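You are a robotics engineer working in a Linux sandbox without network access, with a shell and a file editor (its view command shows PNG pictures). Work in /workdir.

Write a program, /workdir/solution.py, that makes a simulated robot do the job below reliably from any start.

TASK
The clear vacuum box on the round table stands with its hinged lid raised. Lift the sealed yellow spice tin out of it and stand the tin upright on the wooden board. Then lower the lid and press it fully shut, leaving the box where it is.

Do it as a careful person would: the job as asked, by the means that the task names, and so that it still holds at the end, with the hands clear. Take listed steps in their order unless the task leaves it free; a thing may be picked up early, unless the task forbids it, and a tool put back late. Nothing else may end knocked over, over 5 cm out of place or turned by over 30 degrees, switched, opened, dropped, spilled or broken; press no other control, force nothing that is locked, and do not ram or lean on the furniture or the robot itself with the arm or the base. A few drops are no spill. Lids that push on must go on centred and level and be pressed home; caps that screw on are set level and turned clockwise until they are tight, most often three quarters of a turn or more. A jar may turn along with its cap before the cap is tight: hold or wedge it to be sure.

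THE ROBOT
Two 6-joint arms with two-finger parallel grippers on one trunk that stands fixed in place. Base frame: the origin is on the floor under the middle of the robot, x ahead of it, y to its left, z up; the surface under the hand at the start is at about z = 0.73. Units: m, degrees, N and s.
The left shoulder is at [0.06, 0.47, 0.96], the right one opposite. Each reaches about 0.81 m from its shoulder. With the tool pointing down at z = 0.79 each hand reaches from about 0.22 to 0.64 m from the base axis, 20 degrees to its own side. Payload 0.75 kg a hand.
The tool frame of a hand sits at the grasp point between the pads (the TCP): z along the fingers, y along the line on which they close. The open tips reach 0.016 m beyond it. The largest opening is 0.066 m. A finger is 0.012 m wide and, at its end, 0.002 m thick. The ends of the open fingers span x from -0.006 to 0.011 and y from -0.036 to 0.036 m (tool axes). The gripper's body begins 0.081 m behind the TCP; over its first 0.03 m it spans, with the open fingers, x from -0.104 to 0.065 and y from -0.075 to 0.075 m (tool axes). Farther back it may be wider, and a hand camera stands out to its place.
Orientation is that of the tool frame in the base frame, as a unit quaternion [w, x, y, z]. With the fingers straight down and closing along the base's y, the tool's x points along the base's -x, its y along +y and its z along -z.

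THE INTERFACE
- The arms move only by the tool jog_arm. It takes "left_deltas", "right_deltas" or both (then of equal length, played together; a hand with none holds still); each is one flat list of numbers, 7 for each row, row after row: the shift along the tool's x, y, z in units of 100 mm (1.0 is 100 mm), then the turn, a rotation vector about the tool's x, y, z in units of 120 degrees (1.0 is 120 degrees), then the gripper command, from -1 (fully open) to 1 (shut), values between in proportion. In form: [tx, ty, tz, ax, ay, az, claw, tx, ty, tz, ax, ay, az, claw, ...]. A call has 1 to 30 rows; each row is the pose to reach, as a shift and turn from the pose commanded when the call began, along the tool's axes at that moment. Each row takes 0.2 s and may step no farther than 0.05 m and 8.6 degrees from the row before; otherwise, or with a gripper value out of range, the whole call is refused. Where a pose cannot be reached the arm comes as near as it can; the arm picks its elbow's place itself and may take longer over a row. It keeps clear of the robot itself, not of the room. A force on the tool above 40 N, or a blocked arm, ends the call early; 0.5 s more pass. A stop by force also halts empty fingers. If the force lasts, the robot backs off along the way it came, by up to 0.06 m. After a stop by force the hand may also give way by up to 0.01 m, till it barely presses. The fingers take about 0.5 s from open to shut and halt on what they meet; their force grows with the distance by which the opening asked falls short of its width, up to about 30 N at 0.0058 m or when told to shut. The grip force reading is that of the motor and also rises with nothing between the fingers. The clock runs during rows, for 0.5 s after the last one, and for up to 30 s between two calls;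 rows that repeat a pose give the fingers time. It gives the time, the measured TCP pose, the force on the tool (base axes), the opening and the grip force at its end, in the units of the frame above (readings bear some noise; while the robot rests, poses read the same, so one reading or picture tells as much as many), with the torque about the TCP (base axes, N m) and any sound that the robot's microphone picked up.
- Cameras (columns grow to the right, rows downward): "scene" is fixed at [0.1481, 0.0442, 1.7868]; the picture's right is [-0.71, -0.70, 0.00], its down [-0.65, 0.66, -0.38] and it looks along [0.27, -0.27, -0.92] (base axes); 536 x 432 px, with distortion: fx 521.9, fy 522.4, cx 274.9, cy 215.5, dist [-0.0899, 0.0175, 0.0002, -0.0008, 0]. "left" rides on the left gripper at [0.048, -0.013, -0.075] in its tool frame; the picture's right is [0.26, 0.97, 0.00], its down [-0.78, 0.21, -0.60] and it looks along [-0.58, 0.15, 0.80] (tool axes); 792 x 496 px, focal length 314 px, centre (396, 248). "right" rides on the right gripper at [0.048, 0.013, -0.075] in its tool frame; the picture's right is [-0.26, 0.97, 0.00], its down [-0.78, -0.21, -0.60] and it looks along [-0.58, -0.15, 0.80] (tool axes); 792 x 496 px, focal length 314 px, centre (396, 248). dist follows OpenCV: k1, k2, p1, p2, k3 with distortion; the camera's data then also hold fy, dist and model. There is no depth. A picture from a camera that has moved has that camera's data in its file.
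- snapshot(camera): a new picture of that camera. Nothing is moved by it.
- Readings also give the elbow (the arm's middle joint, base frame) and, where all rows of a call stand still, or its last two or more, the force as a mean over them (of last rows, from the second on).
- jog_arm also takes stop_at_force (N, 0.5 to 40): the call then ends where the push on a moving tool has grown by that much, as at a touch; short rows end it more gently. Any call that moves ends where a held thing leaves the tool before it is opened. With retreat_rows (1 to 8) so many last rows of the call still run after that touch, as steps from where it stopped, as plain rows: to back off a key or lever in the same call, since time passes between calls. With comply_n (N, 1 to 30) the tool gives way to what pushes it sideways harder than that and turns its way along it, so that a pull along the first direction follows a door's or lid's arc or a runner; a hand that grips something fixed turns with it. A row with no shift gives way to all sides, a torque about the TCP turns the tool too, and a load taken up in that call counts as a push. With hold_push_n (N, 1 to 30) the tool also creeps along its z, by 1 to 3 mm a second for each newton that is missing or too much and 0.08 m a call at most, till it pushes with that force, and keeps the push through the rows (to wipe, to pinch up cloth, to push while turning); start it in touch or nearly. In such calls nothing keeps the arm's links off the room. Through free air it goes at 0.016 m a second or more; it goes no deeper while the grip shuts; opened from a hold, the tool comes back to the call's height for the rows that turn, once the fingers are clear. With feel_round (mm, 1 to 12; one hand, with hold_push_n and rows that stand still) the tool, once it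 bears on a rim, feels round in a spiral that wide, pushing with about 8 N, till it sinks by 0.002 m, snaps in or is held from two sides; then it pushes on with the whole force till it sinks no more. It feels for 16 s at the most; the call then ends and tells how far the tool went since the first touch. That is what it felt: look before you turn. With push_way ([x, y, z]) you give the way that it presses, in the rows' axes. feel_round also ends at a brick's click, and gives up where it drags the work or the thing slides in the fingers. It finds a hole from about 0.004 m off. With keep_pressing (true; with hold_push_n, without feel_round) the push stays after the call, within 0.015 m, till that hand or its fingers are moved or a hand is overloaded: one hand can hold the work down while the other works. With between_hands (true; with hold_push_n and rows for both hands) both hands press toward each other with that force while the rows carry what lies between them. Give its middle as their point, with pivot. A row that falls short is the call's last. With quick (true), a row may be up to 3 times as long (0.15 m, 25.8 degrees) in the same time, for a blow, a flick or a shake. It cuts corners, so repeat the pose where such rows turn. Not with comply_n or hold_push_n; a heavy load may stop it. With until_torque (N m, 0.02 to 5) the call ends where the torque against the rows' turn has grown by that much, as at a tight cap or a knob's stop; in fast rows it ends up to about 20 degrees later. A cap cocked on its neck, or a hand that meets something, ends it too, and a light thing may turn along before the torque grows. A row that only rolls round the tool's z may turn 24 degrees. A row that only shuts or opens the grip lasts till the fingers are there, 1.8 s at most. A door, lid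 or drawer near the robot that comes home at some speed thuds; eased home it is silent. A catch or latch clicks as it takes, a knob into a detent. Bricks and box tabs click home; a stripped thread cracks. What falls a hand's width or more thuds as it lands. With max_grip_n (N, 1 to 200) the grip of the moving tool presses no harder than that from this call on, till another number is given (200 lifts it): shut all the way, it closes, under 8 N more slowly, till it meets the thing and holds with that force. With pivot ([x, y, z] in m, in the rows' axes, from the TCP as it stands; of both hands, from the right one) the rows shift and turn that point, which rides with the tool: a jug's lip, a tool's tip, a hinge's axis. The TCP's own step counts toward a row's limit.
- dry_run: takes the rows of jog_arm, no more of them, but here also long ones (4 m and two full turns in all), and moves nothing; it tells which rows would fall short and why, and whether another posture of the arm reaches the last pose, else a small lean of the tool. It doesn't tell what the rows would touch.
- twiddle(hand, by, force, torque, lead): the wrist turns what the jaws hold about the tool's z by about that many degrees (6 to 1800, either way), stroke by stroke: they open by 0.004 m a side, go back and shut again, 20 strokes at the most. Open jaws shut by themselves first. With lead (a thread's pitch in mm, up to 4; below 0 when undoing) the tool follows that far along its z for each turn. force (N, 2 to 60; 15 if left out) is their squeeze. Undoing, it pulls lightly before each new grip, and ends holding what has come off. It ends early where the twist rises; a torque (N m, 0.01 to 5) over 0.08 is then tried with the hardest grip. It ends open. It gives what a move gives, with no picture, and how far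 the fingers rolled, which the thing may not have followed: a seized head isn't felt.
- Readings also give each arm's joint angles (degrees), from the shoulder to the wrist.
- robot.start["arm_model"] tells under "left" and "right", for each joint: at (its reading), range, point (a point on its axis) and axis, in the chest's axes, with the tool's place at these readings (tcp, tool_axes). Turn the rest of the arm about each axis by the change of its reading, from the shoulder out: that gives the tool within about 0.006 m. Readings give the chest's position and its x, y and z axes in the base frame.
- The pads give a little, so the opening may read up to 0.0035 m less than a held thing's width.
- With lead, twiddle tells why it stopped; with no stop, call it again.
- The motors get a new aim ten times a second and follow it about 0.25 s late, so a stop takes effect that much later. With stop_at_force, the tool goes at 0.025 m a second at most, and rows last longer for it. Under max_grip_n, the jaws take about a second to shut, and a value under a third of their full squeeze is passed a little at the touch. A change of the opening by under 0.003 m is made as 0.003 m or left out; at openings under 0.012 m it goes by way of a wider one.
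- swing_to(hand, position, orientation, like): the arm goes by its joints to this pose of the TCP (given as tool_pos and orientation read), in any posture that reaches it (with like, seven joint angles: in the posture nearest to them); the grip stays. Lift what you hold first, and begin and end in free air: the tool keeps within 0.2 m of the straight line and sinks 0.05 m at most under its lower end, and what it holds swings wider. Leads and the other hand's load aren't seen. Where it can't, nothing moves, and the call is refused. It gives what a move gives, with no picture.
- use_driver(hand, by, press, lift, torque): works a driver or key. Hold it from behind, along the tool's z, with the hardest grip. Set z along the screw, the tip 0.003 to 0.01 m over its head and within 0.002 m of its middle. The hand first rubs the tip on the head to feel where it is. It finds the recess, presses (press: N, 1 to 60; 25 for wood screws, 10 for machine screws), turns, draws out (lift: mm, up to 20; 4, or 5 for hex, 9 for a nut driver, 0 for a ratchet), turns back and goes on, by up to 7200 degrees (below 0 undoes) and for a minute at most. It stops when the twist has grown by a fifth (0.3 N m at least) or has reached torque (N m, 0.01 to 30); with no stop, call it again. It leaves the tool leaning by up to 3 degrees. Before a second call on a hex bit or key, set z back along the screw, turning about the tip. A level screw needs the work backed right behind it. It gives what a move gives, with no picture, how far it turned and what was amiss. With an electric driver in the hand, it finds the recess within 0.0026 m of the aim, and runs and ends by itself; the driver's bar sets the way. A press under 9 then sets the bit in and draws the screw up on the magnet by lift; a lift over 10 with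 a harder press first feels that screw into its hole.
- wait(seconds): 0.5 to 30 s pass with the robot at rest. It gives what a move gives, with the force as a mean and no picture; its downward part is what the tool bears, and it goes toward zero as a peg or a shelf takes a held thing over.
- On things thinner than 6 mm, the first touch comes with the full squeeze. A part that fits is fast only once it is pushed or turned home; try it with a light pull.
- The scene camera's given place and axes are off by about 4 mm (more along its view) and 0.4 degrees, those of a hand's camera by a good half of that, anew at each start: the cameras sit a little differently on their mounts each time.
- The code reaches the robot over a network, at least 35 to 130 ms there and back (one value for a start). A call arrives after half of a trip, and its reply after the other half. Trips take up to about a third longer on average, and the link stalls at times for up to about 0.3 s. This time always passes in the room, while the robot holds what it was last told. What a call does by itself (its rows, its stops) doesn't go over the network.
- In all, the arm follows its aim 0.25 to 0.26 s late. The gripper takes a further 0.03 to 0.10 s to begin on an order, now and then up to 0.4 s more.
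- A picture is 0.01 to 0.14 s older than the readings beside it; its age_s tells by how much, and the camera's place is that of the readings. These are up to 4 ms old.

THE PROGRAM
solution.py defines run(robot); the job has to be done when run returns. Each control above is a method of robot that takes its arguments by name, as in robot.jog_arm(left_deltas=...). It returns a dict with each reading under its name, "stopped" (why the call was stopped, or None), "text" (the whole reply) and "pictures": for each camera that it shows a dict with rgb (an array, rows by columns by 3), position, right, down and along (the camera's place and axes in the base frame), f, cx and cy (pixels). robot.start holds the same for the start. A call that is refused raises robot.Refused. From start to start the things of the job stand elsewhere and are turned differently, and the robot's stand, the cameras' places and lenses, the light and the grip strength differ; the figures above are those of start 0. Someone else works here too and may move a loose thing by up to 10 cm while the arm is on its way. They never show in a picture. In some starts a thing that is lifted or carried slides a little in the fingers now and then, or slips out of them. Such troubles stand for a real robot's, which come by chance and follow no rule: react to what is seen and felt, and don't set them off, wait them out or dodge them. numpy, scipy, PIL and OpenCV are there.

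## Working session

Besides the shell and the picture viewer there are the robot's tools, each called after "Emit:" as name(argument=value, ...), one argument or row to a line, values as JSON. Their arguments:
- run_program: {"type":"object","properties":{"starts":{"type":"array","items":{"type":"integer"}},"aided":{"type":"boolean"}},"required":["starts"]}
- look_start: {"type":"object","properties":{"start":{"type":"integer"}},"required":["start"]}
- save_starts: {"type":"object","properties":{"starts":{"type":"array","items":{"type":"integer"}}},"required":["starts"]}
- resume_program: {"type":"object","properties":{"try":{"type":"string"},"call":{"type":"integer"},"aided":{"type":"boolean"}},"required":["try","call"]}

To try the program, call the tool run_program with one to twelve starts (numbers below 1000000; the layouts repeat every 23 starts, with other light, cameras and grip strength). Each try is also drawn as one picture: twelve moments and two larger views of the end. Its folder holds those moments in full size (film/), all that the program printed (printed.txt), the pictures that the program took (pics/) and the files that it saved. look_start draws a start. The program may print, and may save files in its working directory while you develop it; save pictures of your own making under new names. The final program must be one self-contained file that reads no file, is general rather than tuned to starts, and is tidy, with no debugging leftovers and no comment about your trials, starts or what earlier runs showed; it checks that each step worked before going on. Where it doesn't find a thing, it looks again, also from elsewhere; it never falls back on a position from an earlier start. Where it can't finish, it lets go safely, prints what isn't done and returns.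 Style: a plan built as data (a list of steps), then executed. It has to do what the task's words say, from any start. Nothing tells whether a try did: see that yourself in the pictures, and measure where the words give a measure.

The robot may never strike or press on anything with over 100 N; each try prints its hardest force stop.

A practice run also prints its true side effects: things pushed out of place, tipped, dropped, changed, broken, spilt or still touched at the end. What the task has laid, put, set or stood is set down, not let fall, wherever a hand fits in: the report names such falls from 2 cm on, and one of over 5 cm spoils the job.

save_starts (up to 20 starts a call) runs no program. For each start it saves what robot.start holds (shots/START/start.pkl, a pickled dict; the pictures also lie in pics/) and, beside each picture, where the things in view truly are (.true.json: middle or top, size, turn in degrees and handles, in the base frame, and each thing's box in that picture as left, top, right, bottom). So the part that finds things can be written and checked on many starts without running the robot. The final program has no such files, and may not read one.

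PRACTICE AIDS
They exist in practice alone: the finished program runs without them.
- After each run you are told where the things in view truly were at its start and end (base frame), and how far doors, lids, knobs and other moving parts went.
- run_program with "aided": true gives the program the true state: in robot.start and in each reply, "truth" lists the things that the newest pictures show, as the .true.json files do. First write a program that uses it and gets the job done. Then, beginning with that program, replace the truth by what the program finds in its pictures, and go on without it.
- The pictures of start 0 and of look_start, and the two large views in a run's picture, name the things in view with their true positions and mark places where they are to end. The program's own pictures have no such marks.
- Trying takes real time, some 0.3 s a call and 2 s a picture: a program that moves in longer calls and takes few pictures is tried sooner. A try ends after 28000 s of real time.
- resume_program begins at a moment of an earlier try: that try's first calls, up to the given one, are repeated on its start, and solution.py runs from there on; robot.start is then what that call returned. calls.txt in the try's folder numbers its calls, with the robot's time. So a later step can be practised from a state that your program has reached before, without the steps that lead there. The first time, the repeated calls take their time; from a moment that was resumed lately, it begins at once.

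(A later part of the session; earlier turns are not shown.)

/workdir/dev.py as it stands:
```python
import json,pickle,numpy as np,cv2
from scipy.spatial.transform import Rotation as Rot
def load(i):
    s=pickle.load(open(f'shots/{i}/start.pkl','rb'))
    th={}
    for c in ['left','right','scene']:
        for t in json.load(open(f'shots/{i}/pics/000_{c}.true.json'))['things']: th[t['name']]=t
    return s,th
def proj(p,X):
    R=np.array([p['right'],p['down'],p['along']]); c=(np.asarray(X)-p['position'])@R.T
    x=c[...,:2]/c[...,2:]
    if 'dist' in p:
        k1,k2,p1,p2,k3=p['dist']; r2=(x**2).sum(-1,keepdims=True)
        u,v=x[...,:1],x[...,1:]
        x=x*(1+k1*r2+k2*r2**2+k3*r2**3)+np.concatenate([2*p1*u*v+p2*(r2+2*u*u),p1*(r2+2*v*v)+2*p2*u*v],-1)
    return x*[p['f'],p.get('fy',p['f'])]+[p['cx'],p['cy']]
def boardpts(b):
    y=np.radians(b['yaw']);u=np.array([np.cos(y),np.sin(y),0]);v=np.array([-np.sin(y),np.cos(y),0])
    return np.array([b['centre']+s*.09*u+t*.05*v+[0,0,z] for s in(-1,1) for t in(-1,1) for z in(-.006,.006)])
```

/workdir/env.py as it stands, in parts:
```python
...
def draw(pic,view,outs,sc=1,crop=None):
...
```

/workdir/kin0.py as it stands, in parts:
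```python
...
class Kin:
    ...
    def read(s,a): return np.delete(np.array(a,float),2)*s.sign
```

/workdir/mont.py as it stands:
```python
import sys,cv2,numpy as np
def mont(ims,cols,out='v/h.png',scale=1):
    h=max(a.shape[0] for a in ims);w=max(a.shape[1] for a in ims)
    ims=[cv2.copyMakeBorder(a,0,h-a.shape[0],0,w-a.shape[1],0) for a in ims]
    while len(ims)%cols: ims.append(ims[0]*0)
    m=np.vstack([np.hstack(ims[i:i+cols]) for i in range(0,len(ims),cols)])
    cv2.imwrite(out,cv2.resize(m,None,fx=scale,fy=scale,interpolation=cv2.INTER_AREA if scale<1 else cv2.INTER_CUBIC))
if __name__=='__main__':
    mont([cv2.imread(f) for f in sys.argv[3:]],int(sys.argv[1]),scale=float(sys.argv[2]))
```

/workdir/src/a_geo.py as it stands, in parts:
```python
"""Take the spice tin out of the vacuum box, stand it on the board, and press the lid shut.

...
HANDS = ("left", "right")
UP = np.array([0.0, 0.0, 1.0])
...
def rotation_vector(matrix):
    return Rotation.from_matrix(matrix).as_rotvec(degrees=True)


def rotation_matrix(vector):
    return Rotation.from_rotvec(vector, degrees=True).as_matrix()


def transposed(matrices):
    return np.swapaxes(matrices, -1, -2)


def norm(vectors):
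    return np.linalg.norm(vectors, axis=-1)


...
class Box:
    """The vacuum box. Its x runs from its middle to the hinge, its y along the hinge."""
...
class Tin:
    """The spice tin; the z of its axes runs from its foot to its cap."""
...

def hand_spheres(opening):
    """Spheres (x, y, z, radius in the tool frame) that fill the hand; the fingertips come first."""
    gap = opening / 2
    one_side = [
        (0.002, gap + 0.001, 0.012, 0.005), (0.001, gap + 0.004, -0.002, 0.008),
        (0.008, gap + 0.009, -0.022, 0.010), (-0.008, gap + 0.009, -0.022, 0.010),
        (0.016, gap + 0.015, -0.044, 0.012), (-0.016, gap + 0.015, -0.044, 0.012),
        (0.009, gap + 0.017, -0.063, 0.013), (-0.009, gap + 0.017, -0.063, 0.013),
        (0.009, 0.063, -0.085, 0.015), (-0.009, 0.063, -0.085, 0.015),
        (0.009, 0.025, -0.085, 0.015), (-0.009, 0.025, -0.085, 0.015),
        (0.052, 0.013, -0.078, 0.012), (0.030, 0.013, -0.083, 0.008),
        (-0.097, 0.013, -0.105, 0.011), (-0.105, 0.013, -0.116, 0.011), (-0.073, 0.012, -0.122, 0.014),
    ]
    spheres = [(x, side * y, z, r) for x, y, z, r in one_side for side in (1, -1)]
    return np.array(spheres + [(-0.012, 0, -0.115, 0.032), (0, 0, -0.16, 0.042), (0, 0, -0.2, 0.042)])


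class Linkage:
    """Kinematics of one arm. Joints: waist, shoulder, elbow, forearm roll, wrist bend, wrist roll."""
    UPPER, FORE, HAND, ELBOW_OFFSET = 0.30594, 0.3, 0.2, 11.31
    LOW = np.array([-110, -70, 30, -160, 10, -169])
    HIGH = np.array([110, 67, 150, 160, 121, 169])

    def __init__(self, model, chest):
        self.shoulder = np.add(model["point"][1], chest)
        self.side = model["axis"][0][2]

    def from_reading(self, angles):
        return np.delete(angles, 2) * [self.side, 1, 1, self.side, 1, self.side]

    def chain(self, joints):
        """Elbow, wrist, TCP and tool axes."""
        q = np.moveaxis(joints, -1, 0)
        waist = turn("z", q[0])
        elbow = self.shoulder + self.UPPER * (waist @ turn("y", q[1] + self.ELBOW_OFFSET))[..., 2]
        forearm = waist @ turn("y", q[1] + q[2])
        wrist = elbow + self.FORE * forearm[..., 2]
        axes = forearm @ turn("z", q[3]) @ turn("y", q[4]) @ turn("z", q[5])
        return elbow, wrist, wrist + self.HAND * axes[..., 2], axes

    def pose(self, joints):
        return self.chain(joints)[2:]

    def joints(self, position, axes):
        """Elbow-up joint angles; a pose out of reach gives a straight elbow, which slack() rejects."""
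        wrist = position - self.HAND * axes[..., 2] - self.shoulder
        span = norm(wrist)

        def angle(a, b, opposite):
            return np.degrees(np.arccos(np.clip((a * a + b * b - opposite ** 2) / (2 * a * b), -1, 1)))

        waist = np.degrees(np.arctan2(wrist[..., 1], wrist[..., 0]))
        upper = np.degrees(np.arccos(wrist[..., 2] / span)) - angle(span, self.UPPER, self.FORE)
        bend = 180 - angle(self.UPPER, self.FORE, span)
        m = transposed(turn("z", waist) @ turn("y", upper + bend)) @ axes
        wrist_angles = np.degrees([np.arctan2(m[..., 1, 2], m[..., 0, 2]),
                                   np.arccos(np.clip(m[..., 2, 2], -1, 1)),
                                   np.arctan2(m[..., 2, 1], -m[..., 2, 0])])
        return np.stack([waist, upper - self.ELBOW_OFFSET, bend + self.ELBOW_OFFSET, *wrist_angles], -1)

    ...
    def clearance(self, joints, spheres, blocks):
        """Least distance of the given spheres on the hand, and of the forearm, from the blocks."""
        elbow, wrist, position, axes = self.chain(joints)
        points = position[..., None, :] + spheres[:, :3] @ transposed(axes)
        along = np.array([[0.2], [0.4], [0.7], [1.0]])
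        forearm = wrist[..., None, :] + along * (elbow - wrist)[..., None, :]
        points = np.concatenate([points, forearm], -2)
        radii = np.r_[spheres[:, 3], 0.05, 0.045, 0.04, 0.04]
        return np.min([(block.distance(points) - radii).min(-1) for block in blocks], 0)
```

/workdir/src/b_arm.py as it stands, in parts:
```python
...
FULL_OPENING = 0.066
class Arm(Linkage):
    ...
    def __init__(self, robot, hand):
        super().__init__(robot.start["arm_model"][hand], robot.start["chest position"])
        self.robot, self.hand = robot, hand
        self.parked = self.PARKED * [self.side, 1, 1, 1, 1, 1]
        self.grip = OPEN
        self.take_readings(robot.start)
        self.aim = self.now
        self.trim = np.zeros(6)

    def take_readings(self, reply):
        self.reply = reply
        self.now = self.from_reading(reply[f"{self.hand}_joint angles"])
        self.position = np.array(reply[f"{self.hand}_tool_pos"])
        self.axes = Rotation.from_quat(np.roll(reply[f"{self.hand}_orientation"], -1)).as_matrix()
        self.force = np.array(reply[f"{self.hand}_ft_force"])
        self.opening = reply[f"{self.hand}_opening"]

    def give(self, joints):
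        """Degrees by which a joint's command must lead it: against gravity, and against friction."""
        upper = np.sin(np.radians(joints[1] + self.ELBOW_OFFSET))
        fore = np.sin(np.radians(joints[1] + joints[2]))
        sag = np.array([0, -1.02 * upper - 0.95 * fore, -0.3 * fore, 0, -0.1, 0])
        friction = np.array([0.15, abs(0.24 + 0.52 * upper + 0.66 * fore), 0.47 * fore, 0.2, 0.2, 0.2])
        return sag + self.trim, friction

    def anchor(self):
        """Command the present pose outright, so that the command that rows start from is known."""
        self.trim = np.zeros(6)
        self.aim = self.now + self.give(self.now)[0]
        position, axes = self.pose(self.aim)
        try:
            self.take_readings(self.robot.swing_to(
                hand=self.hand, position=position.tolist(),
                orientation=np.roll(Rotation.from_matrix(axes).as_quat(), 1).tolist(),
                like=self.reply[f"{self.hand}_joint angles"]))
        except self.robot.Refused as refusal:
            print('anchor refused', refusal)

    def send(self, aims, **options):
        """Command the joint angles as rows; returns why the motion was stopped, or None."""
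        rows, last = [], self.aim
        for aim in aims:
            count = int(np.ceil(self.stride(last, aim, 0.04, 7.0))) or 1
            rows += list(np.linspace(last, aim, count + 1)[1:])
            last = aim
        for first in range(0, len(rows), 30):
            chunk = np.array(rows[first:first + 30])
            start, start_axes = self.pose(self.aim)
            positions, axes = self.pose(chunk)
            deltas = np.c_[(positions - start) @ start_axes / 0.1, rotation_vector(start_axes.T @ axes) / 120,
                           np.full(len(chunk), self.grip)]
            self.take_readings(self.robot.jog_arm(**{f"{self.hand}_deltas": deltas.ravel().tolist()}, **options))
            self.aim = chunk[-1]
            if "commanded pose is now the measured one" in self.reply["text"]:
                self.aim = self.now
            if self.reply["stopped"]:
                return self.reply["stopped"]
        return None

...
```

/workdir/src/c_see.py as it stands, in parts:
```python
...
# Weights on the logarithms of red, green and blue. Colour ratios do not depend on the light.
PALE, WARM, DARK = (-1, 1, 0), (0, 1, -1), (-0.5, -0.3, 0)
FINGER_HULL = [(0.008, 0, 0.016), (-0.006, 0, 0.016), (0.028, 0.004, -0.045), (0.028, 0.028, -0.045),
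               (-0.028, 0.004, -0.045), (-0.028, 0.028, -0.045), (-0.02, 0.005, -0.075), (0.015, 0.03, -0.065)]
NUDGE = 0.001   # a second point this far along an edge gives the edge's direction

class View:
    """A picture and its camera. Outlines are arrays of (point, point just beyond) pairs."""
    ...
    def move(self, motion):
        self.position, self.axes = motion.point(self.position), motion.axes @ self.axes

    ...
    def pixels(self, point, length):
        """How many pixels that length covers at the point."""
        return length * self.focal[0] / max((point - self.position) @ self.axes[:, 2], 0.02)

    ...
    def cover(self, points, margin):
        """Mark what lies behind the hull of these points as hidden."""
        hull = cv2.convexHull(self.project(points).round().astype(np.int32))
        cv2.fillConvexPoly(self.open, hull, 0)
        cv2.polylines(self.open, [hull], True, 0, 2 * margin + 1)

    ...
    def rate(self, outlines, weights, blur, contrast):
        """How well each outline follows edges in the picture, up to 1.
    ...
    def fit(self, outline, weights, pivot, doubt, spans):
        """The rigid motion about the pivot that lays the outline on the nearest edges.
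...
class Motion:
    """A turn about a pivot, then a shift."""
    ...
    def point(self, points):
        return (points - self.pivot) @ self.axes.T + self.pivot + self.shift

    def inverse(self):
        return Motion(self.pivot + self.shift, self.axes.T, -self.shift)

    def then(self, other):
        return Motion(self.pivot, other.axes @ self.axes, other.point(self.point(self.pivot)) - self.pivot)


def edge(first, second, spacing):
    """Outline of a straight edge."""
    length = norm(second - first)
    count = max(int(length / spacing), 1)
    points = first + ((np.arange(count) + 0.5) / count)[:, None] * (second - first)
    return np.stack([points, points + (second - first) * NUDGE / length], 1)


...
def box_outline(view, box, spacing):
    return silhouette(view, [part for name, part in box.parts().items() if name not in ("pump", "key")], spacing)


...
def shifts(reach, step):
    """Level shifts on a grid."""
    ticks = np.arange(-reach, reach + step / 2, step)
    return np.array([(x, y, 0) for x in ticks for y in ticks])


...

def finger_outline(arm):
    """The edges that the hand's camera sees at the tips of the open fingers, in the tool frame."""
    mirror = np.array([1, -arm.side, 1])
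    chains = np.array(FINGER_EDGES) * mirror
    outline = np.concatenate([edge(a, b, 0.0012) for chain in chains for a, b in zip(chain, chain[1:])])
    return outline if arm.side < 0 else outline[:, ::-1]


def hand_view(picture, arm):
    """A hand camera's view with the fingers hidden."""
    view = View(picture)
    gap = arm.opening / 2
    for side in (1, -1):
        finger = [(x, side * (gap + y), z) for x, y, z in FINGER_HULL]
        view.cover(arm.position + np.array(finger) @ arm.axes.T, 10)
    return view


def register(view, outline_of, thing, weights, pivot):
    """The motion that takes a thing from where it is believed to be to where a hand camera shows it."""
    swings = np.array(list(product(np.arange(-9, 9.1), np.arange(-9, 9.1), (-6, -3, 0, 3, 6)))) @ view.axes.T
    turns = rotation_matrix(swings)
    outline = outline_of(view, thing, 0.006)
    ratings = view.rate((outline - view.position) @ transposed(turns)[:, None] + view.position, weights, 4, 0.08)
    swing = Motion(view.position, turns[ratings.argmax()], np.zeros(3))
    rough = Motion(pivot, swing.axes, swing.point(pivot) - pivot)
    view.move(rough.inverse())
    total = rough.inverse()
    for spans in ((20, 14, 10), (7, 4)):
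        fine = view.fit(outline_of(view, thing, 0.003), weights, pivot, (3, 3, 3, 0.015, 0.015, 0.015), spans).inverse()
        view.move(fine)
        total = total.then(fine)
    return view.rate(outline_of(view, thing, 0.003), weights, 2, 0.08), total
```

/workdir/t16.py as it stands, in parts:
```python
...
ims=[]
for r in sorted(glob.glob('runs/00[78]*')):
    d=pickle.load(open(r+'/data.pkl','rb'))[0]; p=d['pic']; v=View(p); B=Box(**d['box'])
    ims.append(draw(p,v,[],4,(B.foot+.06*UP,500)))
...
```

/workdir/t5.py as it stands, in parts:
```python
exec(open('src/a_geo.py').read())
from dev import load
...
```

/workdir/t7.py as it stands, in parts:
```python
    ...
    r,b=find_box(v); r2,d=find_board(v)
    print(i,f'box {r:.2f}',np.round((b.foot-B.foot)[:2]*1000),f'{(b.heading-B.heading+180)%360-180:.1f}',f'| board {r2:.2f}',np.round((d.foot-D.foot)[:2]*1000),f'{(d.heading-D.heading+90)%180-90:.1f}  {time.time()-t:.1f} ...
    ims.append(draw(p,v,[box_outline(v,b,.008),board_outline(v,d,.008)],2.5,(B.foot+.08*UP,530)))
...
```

View /workdir/v/h.png

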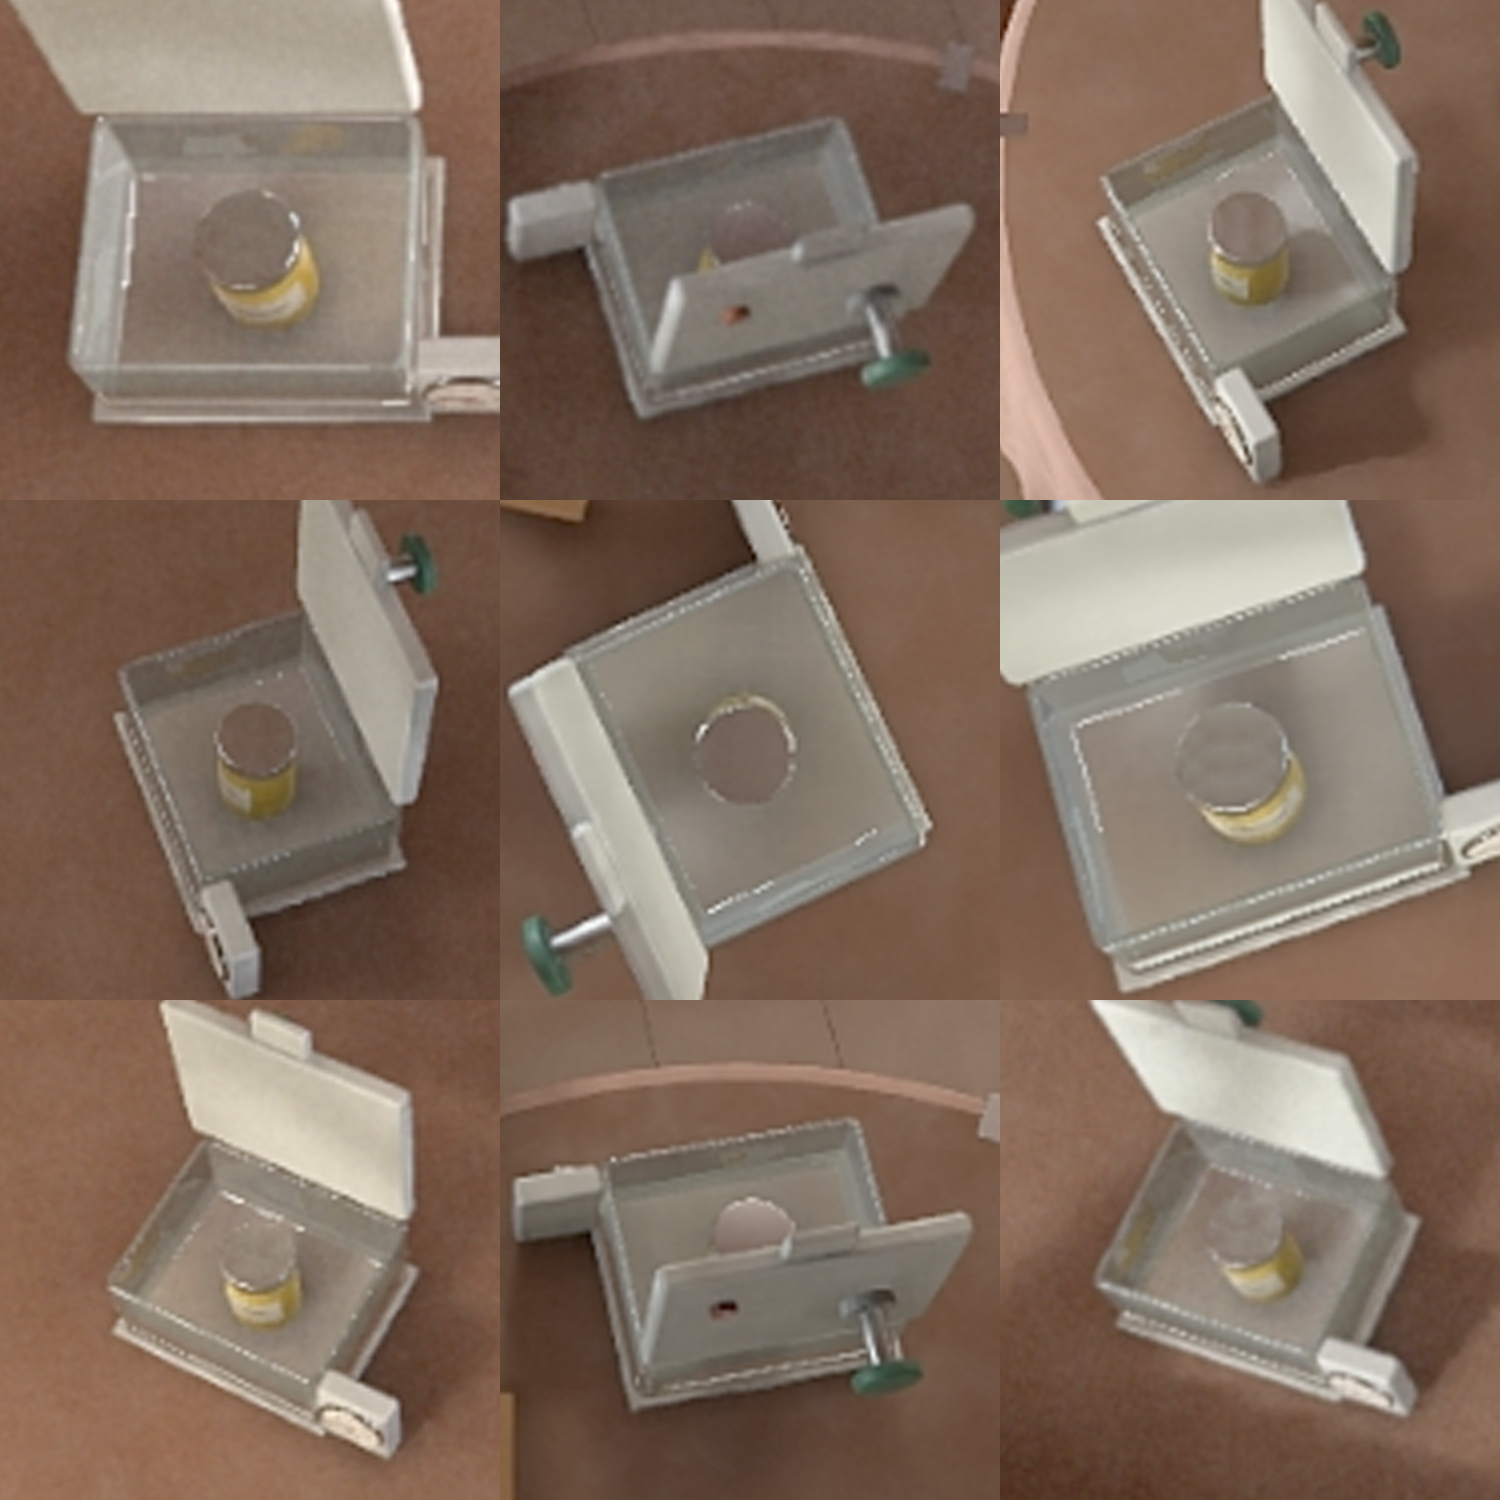

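View /workdir/v/full.png

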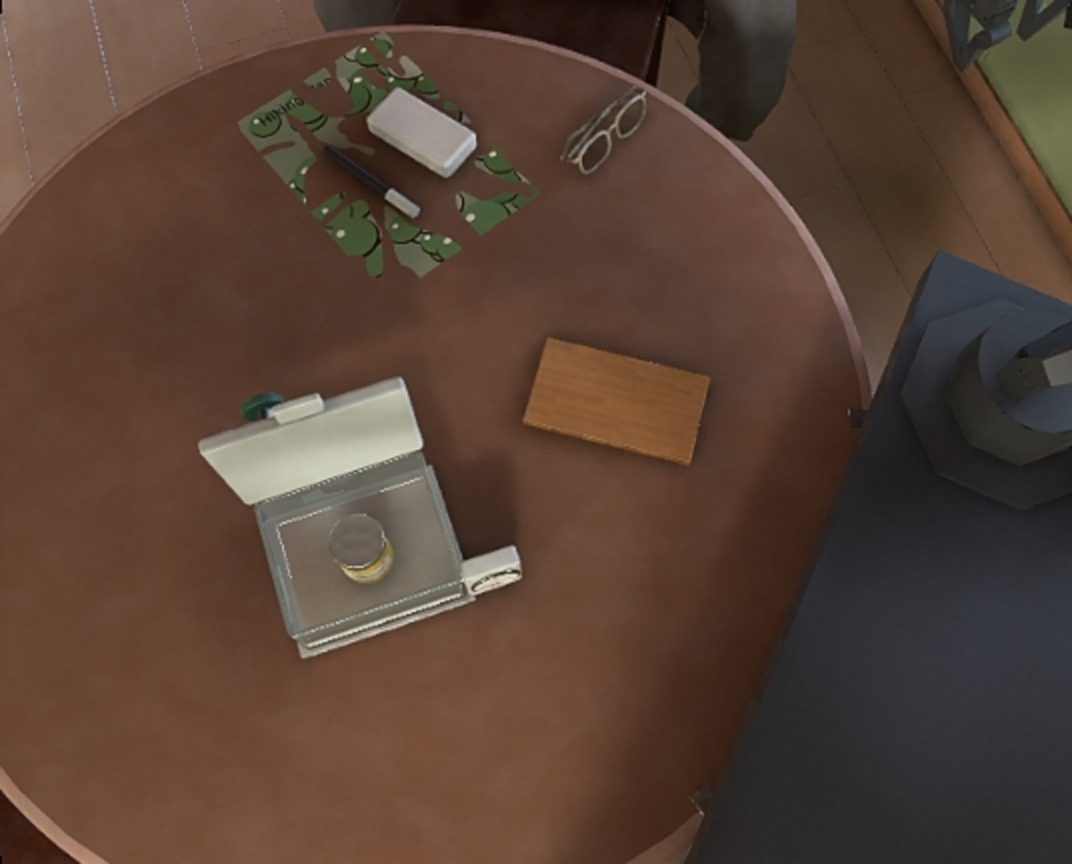

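```bash
cd /workdir && python3 - <<'E'
s=open('src/a_geo.py').read()
i=s.index('def hand_spheres'); j=s.index('class Linkage')
s=s[:i]+'''def hand_spheres(opening):
    """Spheres (x, y, z, radius in the tool frame) that fill the hand, from the fingertips backwards."""
    finger = [(0.001, 0.007, 0.001, 0.014, 0.002), (0.0, 0.008, 0.003, 0.007, 0.003),
              (-0.001, 0.009, 0.005, -0.001, 0.004), (-0.005, 0.011, 0.008, -0.011, 0.005),
              (-0.009, 0.012, 0.011, -0.024, 0.008), (-0.016, 0.016, 0.015, -0.044, 0.012),
              (-0.009, 0.009, 0.017, -0.063, 0.013)]
    one_side = [(x, opening / 2 + y, z, radius) for *both_x, y, z, radius in finger for x in both_x] + [
        (0.009, 0.063, -0.085, 0.015), (-0.009, 0.063, -0.085, 0.015), (0.009, 0.025, -0.085, 0.015),
        (-0.009, 0.025, -0.085, 0.015), (0.052, 0.013, -0.078, 0.012), (0.030, 0.013, -0.083, 0.008),
        (-0.097, 0.013, -0.105, 0.011), (-0.105, 0.013, -0.116, 0.011), (-0.073, 0.012, -0.122, 0.014)]
    spheres = [(x, side * y, z, radius) for x, y, z, radius in one_side for side in (1, -1)]
    return np.array(spheres + [(-0.012, 0, -0.115, 0.032), (0, 0, -0.16, 0.042), (0, 0, -0.2, 0.042)])


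'''+s[j:]
s=s.replace('''    """Kinematics of one arm. Joints: waist, shoulder, elbow, forearm roll, wrist bend, wrist roll."""
''','''    """Kinematics of one arm. Joints: waist, shoulder, elbow, forearm roll, wrist bend, wrist roll.

    The hand truly lies by `shift` and `twist` off the pose that the joints' readings give.
    """
''')
s=s.replace('''        self.side = model["axis"][0][2]
''','''        self.side = model["axis"][0][2]
        self.shift, self.twist = np.zeros(3), np.eye(3)
''')
s=s.replace('''        """Elbow, wrist, TCP and tool axes."""''','''        """Elbow, wrist, TCP and tool axes, as the robot reckons them."""''')
s=s.replace('''    def pose(self, joints):
        return self.chain(joints)[2:]
''','''    def pose(self, joints):
        position, axes = self.chain(joints)[2:]
        return position + self.shift, self.twist @ axes
''')
s=s.replace('''        wrist = position - self.HAND * axes[..., 2] - self.shoulder
''','''        axes = self.twist.T @ axes
        wrist = position - self.shift - self.HAND * axes[..., 2] - self.shoulder
''')
s=s.replace('''        points = position[..., None, :] + spheres[:, :3] @ transposed(axes)
''','''        points = position[..., None, :] + self.shift + spheres[:, :3] @ transposed(self.twist @ axes)
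''')
open('src/a_geo.py','w').write(s)

s=open('src/b_arm.py').read()
s=s.replace('''        self.position = np.array(reply[f"{self.hand}_tool_pos"])
        self.axes = Rotation.from_quat(np.roll(reply[f"{self.hand}_orientation"], -1)).as_matrix()
''','''        self.position = self.shift + reply[f"{self.hand}_tool_pos"]
        self.axes = self.twist @ Rotation.from_quat(np.roll(reply[f"{self.hand}_orientation"], -1)).as_matrix()
''')
s=s.replace('''        position, axes = self.pose(self.aim)
        try''','''        position, axes = self.chain(self.aim)[2:]
        try''')
s=s.replace('''            start, start_axes = self.pose(self.aim)
            positions, axes = self.pose(chunk)
''','''            start, start_axes = self.chain(self.aim)[2:]
            positions, axes = self.chain(chunk)[2:]
''')
s=s.replace('''        self.trim = np.zeros(6)

    def take_readings''','''        self.trim = np.zeros(6)
        self.mount_error, self.mount_rating = np.zeros(3), 0.8

    def take_readings''')
s=s.replace('''    def give(self, joints):''','''    def correct(self, motion):
        """Take in that the hand truly lies by this motion off where it was believed to be."""
        self.shift = self.shift + motion.point(self.position) - self.position
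        self.twist = motion.axes @ self.twist
        self.take_readings(self.reply)

    def give(self, joints):''')
open('src/b_arm.py','w').write(s)

s=open('src/c_see.py').read()
i=s.index('def finger_outline')
s=s[:i]+'''def finger_outline(arm):
    """The edges that the hand's camera sees at the tips of the open fingers."""
    chains = arm.position + (FINGER_EDGES * [1, -arm.side, 1]) @ arm.axes.T
    outline = np.concatenate([edge(a, b, 0.0012) for chain in chains for a, b in zip(chain, chain[1:])])
    return outline if arm.side > 0 else outline[:, ::-1]


def hand_view(arm):
    """A new view of the hand's camera, set right on its mount by the fingertips, with those hidden."""
    arm.take_readings(arm.robot.snapshot(camera=arm.hand))
    view = View(arm.reply["pictures"][arm.hand])
    view.move(Motion(arm.position - arm.shift, arm.twist, arm.shift))
    if arm.opening > FULL_OPENING - 0.001:
        outline = finger_outline(arm)
        error = view.fit(outline, COOL, view.position, (0.2, 0.2, 0.2, 0.003, 0.003, 0.003), (16, 10, 5, 3))
        rating = view.rate(error.point(outline), COOL, 1.5, 0.08)
        if rating > arm.mount_rating:
            arm.mount_error, arm.mount_rating = (error.point(arm.position) - arm.position) @ arm.axes, rating
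    view.position = view.position - arm.axes @ arm.mount_error
    for side in (1, -1):
        finger = (FINGER_HULL + [0, arm.opening / 2, 0]) * [1, side, 1]
        view.cover(arm.position + finger @ arm.axes.T, 4)
    return view


def register(view, box, pivot):
    """Move the view to where the box shows that the camera is; returns the rating and that motion."""
    swings = np.array(list(product(np.arange(-9, 9.1), np.arange(-9, 9.1), (-6, -3, 0, 3, 6)))) @ view.axes.T
    turns = rotation_matrix(swings)
    outline = box_outline(view, box, 0.006)
    ratings = view.rate((outline - view.position) @ transposed(turns)[:, None] + view.position, PALE, 4, 0.08)
    swing = Motion(view.position, turns[(ratings - 0.004 * norm(swings)).argmax()].T, np.zeros(3))
    total = Motion(pivot, swing.axes, swing.point(pivot) - pivot)
    view.move(total)
    for weights, spans in ((PALE, (20, 14, 10)), (PALE, (7, 4))):
        outline = box_outline(view, box, 0.003)
        fine = view.fit(outline, weights, pivot, (3, 3, 3, 0.015, 0.015, 0.015), spans).inverse()
        view.move(fine)
        total = total.then(fine)
    return view.rate(box_outline(view, box, 0.003), PALE, 2, 0.08), total


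def ring(tin, height, angles):
    """Outline of arcs round the tin, at a height over its middle."""
    angles = np.radians(angles)[:, None] + [0, NUDGE / tin.RADIUS]
    local = np.stack([tin.RADIUS * np.cos(angles), tin.RADIUS * np.sin(angles), np.full_like(angles, height)], -1)
    return tin.middle + local @ tin.axes.T


def find_standing_tin(view, guess, reach):
    """Look for the rim of the tin's cap within that reach of the guess; also its rating."""
    outline = ring(guess, guess.HEIGHT / 2, np.arange(0, 360, 6))
    grid = shifts(reach, 0.002)
    blur = max(view.pixels(outline[0, 0], 0.0009), 0.8)
    ratings = view.rate(outline + grid[:, None, None], None, blur, 0.03)
    shift = grid[ratings.argmax()]
    motion = view.fit(outline + shift, None, guess.middle, (0, 0, 0, 0.004, 0.004, 0.004), (4 * blur, 3 * blur, 2 * blur))
    tin = replace(guess, middle=motion.point(guess.middle + shift))
    return view.rate(motion.point(outline + shift), None, max(blur / 2, 0.8), 0.03), tin
'''
s=s.replace('''PALE, WARM, DARK = (-1, 1, 0), (0, 1, -1), (-0.5, -0.3, 0)
FINGER_HULL = [(0.008, 0, 0.016), (-0.006, 0, 0.016), (0.028, 0.004, -0.045), (0.028, 0.028, -0.045),
               (-0.028, 0.004, -0.045), (-0.028, 0.028, -0.045), (-0.02, 0.005, -0.075), (0.015, 0.03, -0.065)]
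''','''PALE, WARM, DARK, COOL = (-1, 1, 0), (0, 1, -1), (-0.5, -0.3, 0), (-1.3, 0, 0.6)
# In the tool frame: the hull of a finger from its pad outwards, and the open tips as the left camera sees them.
FINGER_HULL = np.array([(0.01, 0, 0.017), (-0.001, -0.001, 0.017), (0.022, 0.026, -0.04), (0.028, 0, -0.045),
                        (-0.017, 0, -0.045), (-0.017, 0.028, -0.045), (-0.02, 0.005, -0.075), (0.015, 0.03, -0.065)])
FINGER_EDGES = np.array([
    [(0.0139, -0.0469, -0.01), (0.0092, -0.0331, 0.016), (0, -0.0325, 0.016), (-0.0054, -0.0335, -0.018)],
    [(-0.0091, 0.0335, -0.0151), (-0.0007, 0.0328, 0.016), (0.0084, 0.0336, 0.016), (0.0122, 0.0464, -0.007)]])
''')
open('src/c_see.py','w').write(s)

s=open('env.py').read()
s+='''
class Replay(Arm):
    def __init__(s,hand):
        s.hand=hand; s.side=-1 if hand=='left' else 1; s.robot=s; s.shift=np.zeros(3); s.twist=np.eye(3); s.mount_error=np.zeros(3); s.mount_rating=.8
    def put(s,pic,pose,opening=.066):
        h=s.hand; s.r={'pictures':{h:pic},h+'_joint angles':np.zeros(7),h+'_tool_pos':pose[0],h+'_orientation':np.roll(Rotation.from_matrix(pose[1]).as_quat(),1),h+'_ft_force':np.zeros(3),h+'_opening':opening}
    def snapshot(s,camera): return s.r
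'''
open('env.py','w').write(s)
E
cat > t17.py <<'E'
exec(open('env.py').read())
ims=[]
for r in sorted(glob.glob('runs/00[78]*')):
    D=pickle.load(open(r+'/data.pkl','rb'))
    for h in HANDS:
        a=Replay(h)
        for d in D:
            if d['cam']!=h or d['tag'] not in('look','lift','hover'): continue
            a.put(d['pic'],d['pose']); B=Box(**d['box']); t=time.time(); v=hand_view(a)
            rt,m=register(v,B,a.position); a.correct(m)
            r2,tin=find_standing_tin(v,Tin(B.foot+.041*UP,np.eye(3)),.06)
            T=[t['centre'] for t in d['truth'] if t['name']=='spice tin']
            print(r[5:],h,d['tag'],f'mount {a.mount_rating:.2f}',(a.mount_error*1000).round(1),f'box {rt:.2f}',(a.shift*1000).round(1),rotation_vector(a.twist).round(1),f'tin {r2:.2f}',((tin.middle-T[0])*1000).round(1) if T else None,f'{time.time()-t:.1f}s')
            ims.append(draw(d['pic'],v,[box_outline(v,B,.004),ring(tin,.035,np.arange(0,360,10))]))
pickle.dump(ims,open('v/ims.pkl','wb'))
mont(ims[24:36],3,scale=.8)
E
python3 t17.py
```

```text
007_start0 right look mount 0.94 [-2.4 -0.2  4.1] box 0.76 [ 1.4 -1.5  2.1] [-0.3 -1.5 -2.3] tin 0.75 [ 1.6 -1.3 -4. ] 0.4s
007_start0 right lift mount 0.94 [-2.4 -0.2  4.1] box 0.85 [0.7 1.3 1.8] [-2.2 -1.2 -2.7] tin 0.82 [ 1.2 -0.8 -3.2] 0.3s
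007_start0 right hover mount 0.94 [-2.4 -0.2  4.1] box 0.61 [ 1.   4.9 -1.9] [-2.7 -1.5 -2.1] tin 0.87 [ 1.6  2.1 -5.1] 0.4s
007_start1 left look mount 0.94 [-4.6  0.5  2.8] box 0.77 [  1.9 -13.1   2.5] [ 5.  -1.3 -1.3] tin 0.80 [ 1.  -3.1 -4.6] 0.6s
007_start1 left lift mount 0.94 [-4.6  0.5  2.8] box 0.80 [ 1.2 -3.5  1.5] [ 1.  -1.9 -1.2] tin 0.86 [ 1.  -1.5 -0.2] 0.4s
007_start1 left hover mount 0.94 [-4.6  0.5  2.8] box 0.57 [ 0.1 -6.1  1.9] [ 1.9 -2.1 -1.6] tin 0.82 [ 0.6 -2.1  0.4] 0.4s
007_start1 right look mount 0.80 [0. 0. 0.] box 0.65 [-8.9  7.1  5.4] [ 0.8 -1.8  2. ] tin 0.85 [0.1 0.4 0.1] 0.5s
007_start1 right lift mount 0.82 [-2.2  0.7  4.2] box 0.67 [-4.  10.1  3. ] [-0.2 -2.1  0.9] tin 0.73 [-0.4  1.3  1.7] 0.5s
007_start1 right hover mount 0.96 [-2.1  0.5  4.4] box 0.60 [-4.7  6.9  2.5] [ 0.9 -1.9  2.4] tin 0.79 [-0.5 -0.1  0.4] 0.5s
007_start13 left look mount 0.94 [-0.3 -0.2 -1.6] box 0.57 [1.7 3.1 5.6] [-4.9  0.2  3.7] tin 0.76 [-0.6  1.3 -1.4] 0.4s
007_start13 left lift mount 0.94 [-0.3 -0.2 -1.6] box 0.66 [ 0.4 -0.2  5.5] [-4.8 -1.   3.5] tin 0.87 [ 1.1 -1.4 -2.1] 0.4s
007_start13 left hover mount 0.94 [-0.3 -0.2 -1.6] box 0.58 [5.7 6.4 4. ] [-6.3  2.   2.8] tin 0.90 [ 1.8  2.8 -2.5] 0.4s
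008_start17 left look mount 0.93 [3.7 0.1 1.1] box 0.74 [-0.2  2.5 -0.8] [-1.  -1.6 -2.5] tin 0.74 [ 0.7 -0.  -2. ] 0.4s
008_start17 left lift mount 0.93 [3.7 0.1 1.1] box 0.54 [-0.6  1.8 -0.8] [-1.6 -2.2 -2.2] tin 0.86 [ 0.8 -0.5 -4.3] 0.4s
008_start17 left hover mount 0.94 [3.9 0.  1.5] box 0.51 [ 1.4 -2.3  1.5] [ 0.4 -1.6 -2.6] tin 0.81 [ 1.6 -1.9 -1. ] 0.4s
008_start21 left look mount 0.94 [ 0.7 -1.  -1.6] box 0.64 [-0.5  1.8 -0.3] [-0.   1.   4.1] tin 0.89 [-1.9  0.   3.3] 0.5s
008_start21 left lift mount 0.94 [ 0.7 -1.  -1.6] box 0.74 [ 4.7  7.9 -6.6] [-2.6  2.3  3.6] tin 0.82 [ 1.1  0.8 -3.6] 0.4s
008_start21 left hover mount 0.94 [ 0.7 -1.  -1.6] box 0.55 [5.6 0.8 0.9] [1.5 2.6 3.4] tin 0.91 [ 0.2 -4.4  0.5] 0.4s
008_start21 right look mount 0.94 [ 0.4  0.4 -0.5] box 0.40 [-1.4  7.5  1.9] [-0.  -4.2  2.5] tin 0.86 [ 2.2 -2.8 -1.2] 0.4s
008_start21 right lift mount 0.94 [ 0.1  0.5 -0.3] box 0.55 [-5.6 10.1  0.4] [-1.  -6.1  2.2] tin 0.91 [ 0.5 -0.9 -2.8] 0.4s
008_start21 right hover mount 0.94 [ 0.1  0.5 -0.3] box 0.51 [-1.7  8.8  2.4] [-0.4 -4.   3. ] tin 0.93 [ 1.6 -1.6 -0.4] 0.3s
008_start22 right look mount 0.82 [ 1.6 -2.2 -0.2] box 0.78 [ 1.1 -7.6 -1.3] [2.3 2.4 0.1] tin 0.86 [ 1.8 -1.8 -2.3] 0.4s
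008_start22 right lift mount 0.92 [ 1.6 -2.1 -0.2] box 0.81 [ 2.1 -4.9 -0.2] [1.1 2.6 0.5] tin 0.82 [ 1.5 -0.4  1.1] 0.3s
008_start22 right hover mount 0.93 [ 2.2 -2.5 -1.2] box 0.63 [ 5.5 -2.1 -1.3] [1.  4.5 1.2] tin 0.89 [ 3.2  2.5 -1.4] 0.4s
008_start35 right look mount 0.80 [ 0.   1.7 -0. ] box 0.77 [ 0.2 -5.7 -0.4] [ 3.8  1.9 -3.9] tin 0.85 [ 1.7 -1.6 -2.6] 0.4s
008_start35 right lift mount 0.92 [-0.2  1.6 -0. ] box 0.79 [ 0.7 -2.4  0.6] [ 2.2  1.9 -3.7] tin 0.87 [ 1.7 -1.   2.4] 0.4s
008_start35 right hover mount 0.92 [-0.2  1.6 -0. ] box 0.52 [-2.2 -0.6 -0.9] [ 1.9  0.  -4.5] tin 0.87 [-1.1  2.9 -2.5] 0.4s
008_start6 left look mount 0.93 [-4.7  1.   2. ] box 0.79 [ 0.9 -8.4  2.5] [2.6 1.3 2.1] tin 0.83 [ 1.  -3.6 -4.7] 0.4s
008_start6 left lift mount 0.93 [-4.7  1.   2. ] box 0.75 [1.2 2.1 1.1] [-1.8  1.   2. ] tin 0.88 [ 1.1 -1.2 -0.9] 0.3s
008_start6 left hover mount 0.94 [-4.9  0.8  2.1] box 0.56 [ 1.2  4.4 -2. ] [-2.2  0.7  2.4] tin 0.86 [ 1.5  1.2 -3. ] 0.4s
008_start6 right look mount 0.93 [-0.9 -1.7  0.1] box 0.63 [-0.1 -1.   0.3] [-0.5  0.6  1.5] tin 0.83 [-2.3 -0.   0.8] 0.5s
008_start6 right lift mount 0.93 [-0.6 -1.8  0.4] box 0.65 [-0.5 -1.6  1. ] [-0.   1.1  1.9] tin 0.75 [-2.2  0.5  0.9] 0.4s
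008_start6 right hover mount 0.94 [-0.7 -1.8  0.4] box 0.60 [ 1.3 -2.3  0.4] [-0.1  1.4  1.3] tin 0.88 [-2.5 -1.5  1. ] 0.4s
008_start8 left look mount 0.94 [ 0.8 -2.5 -2.1] box 0.67 [-1.3  1.5 -0.5] [-2.5 -0.1  2.4] tin 0.86 [ 2.6 -0.  -2.3] 0.4s
008_start8 left lift mount 0.94 [ 0.8 -2.5 -2.1] box 0.65 [-0.9  0.7  0.6] [-1.8 -0.3  2.3] tin 0.90 [ 1.9 -0.5 -2.1] 0.4s
008_start8 left hover mount 0.94 [ 1.  -2.6 -1.9] box 0.58 [0.8 0.9 1.4] [-1.   0.2  2.2] tin 0.90 [ 2.4 -1.  -0.8] 0.4s
```

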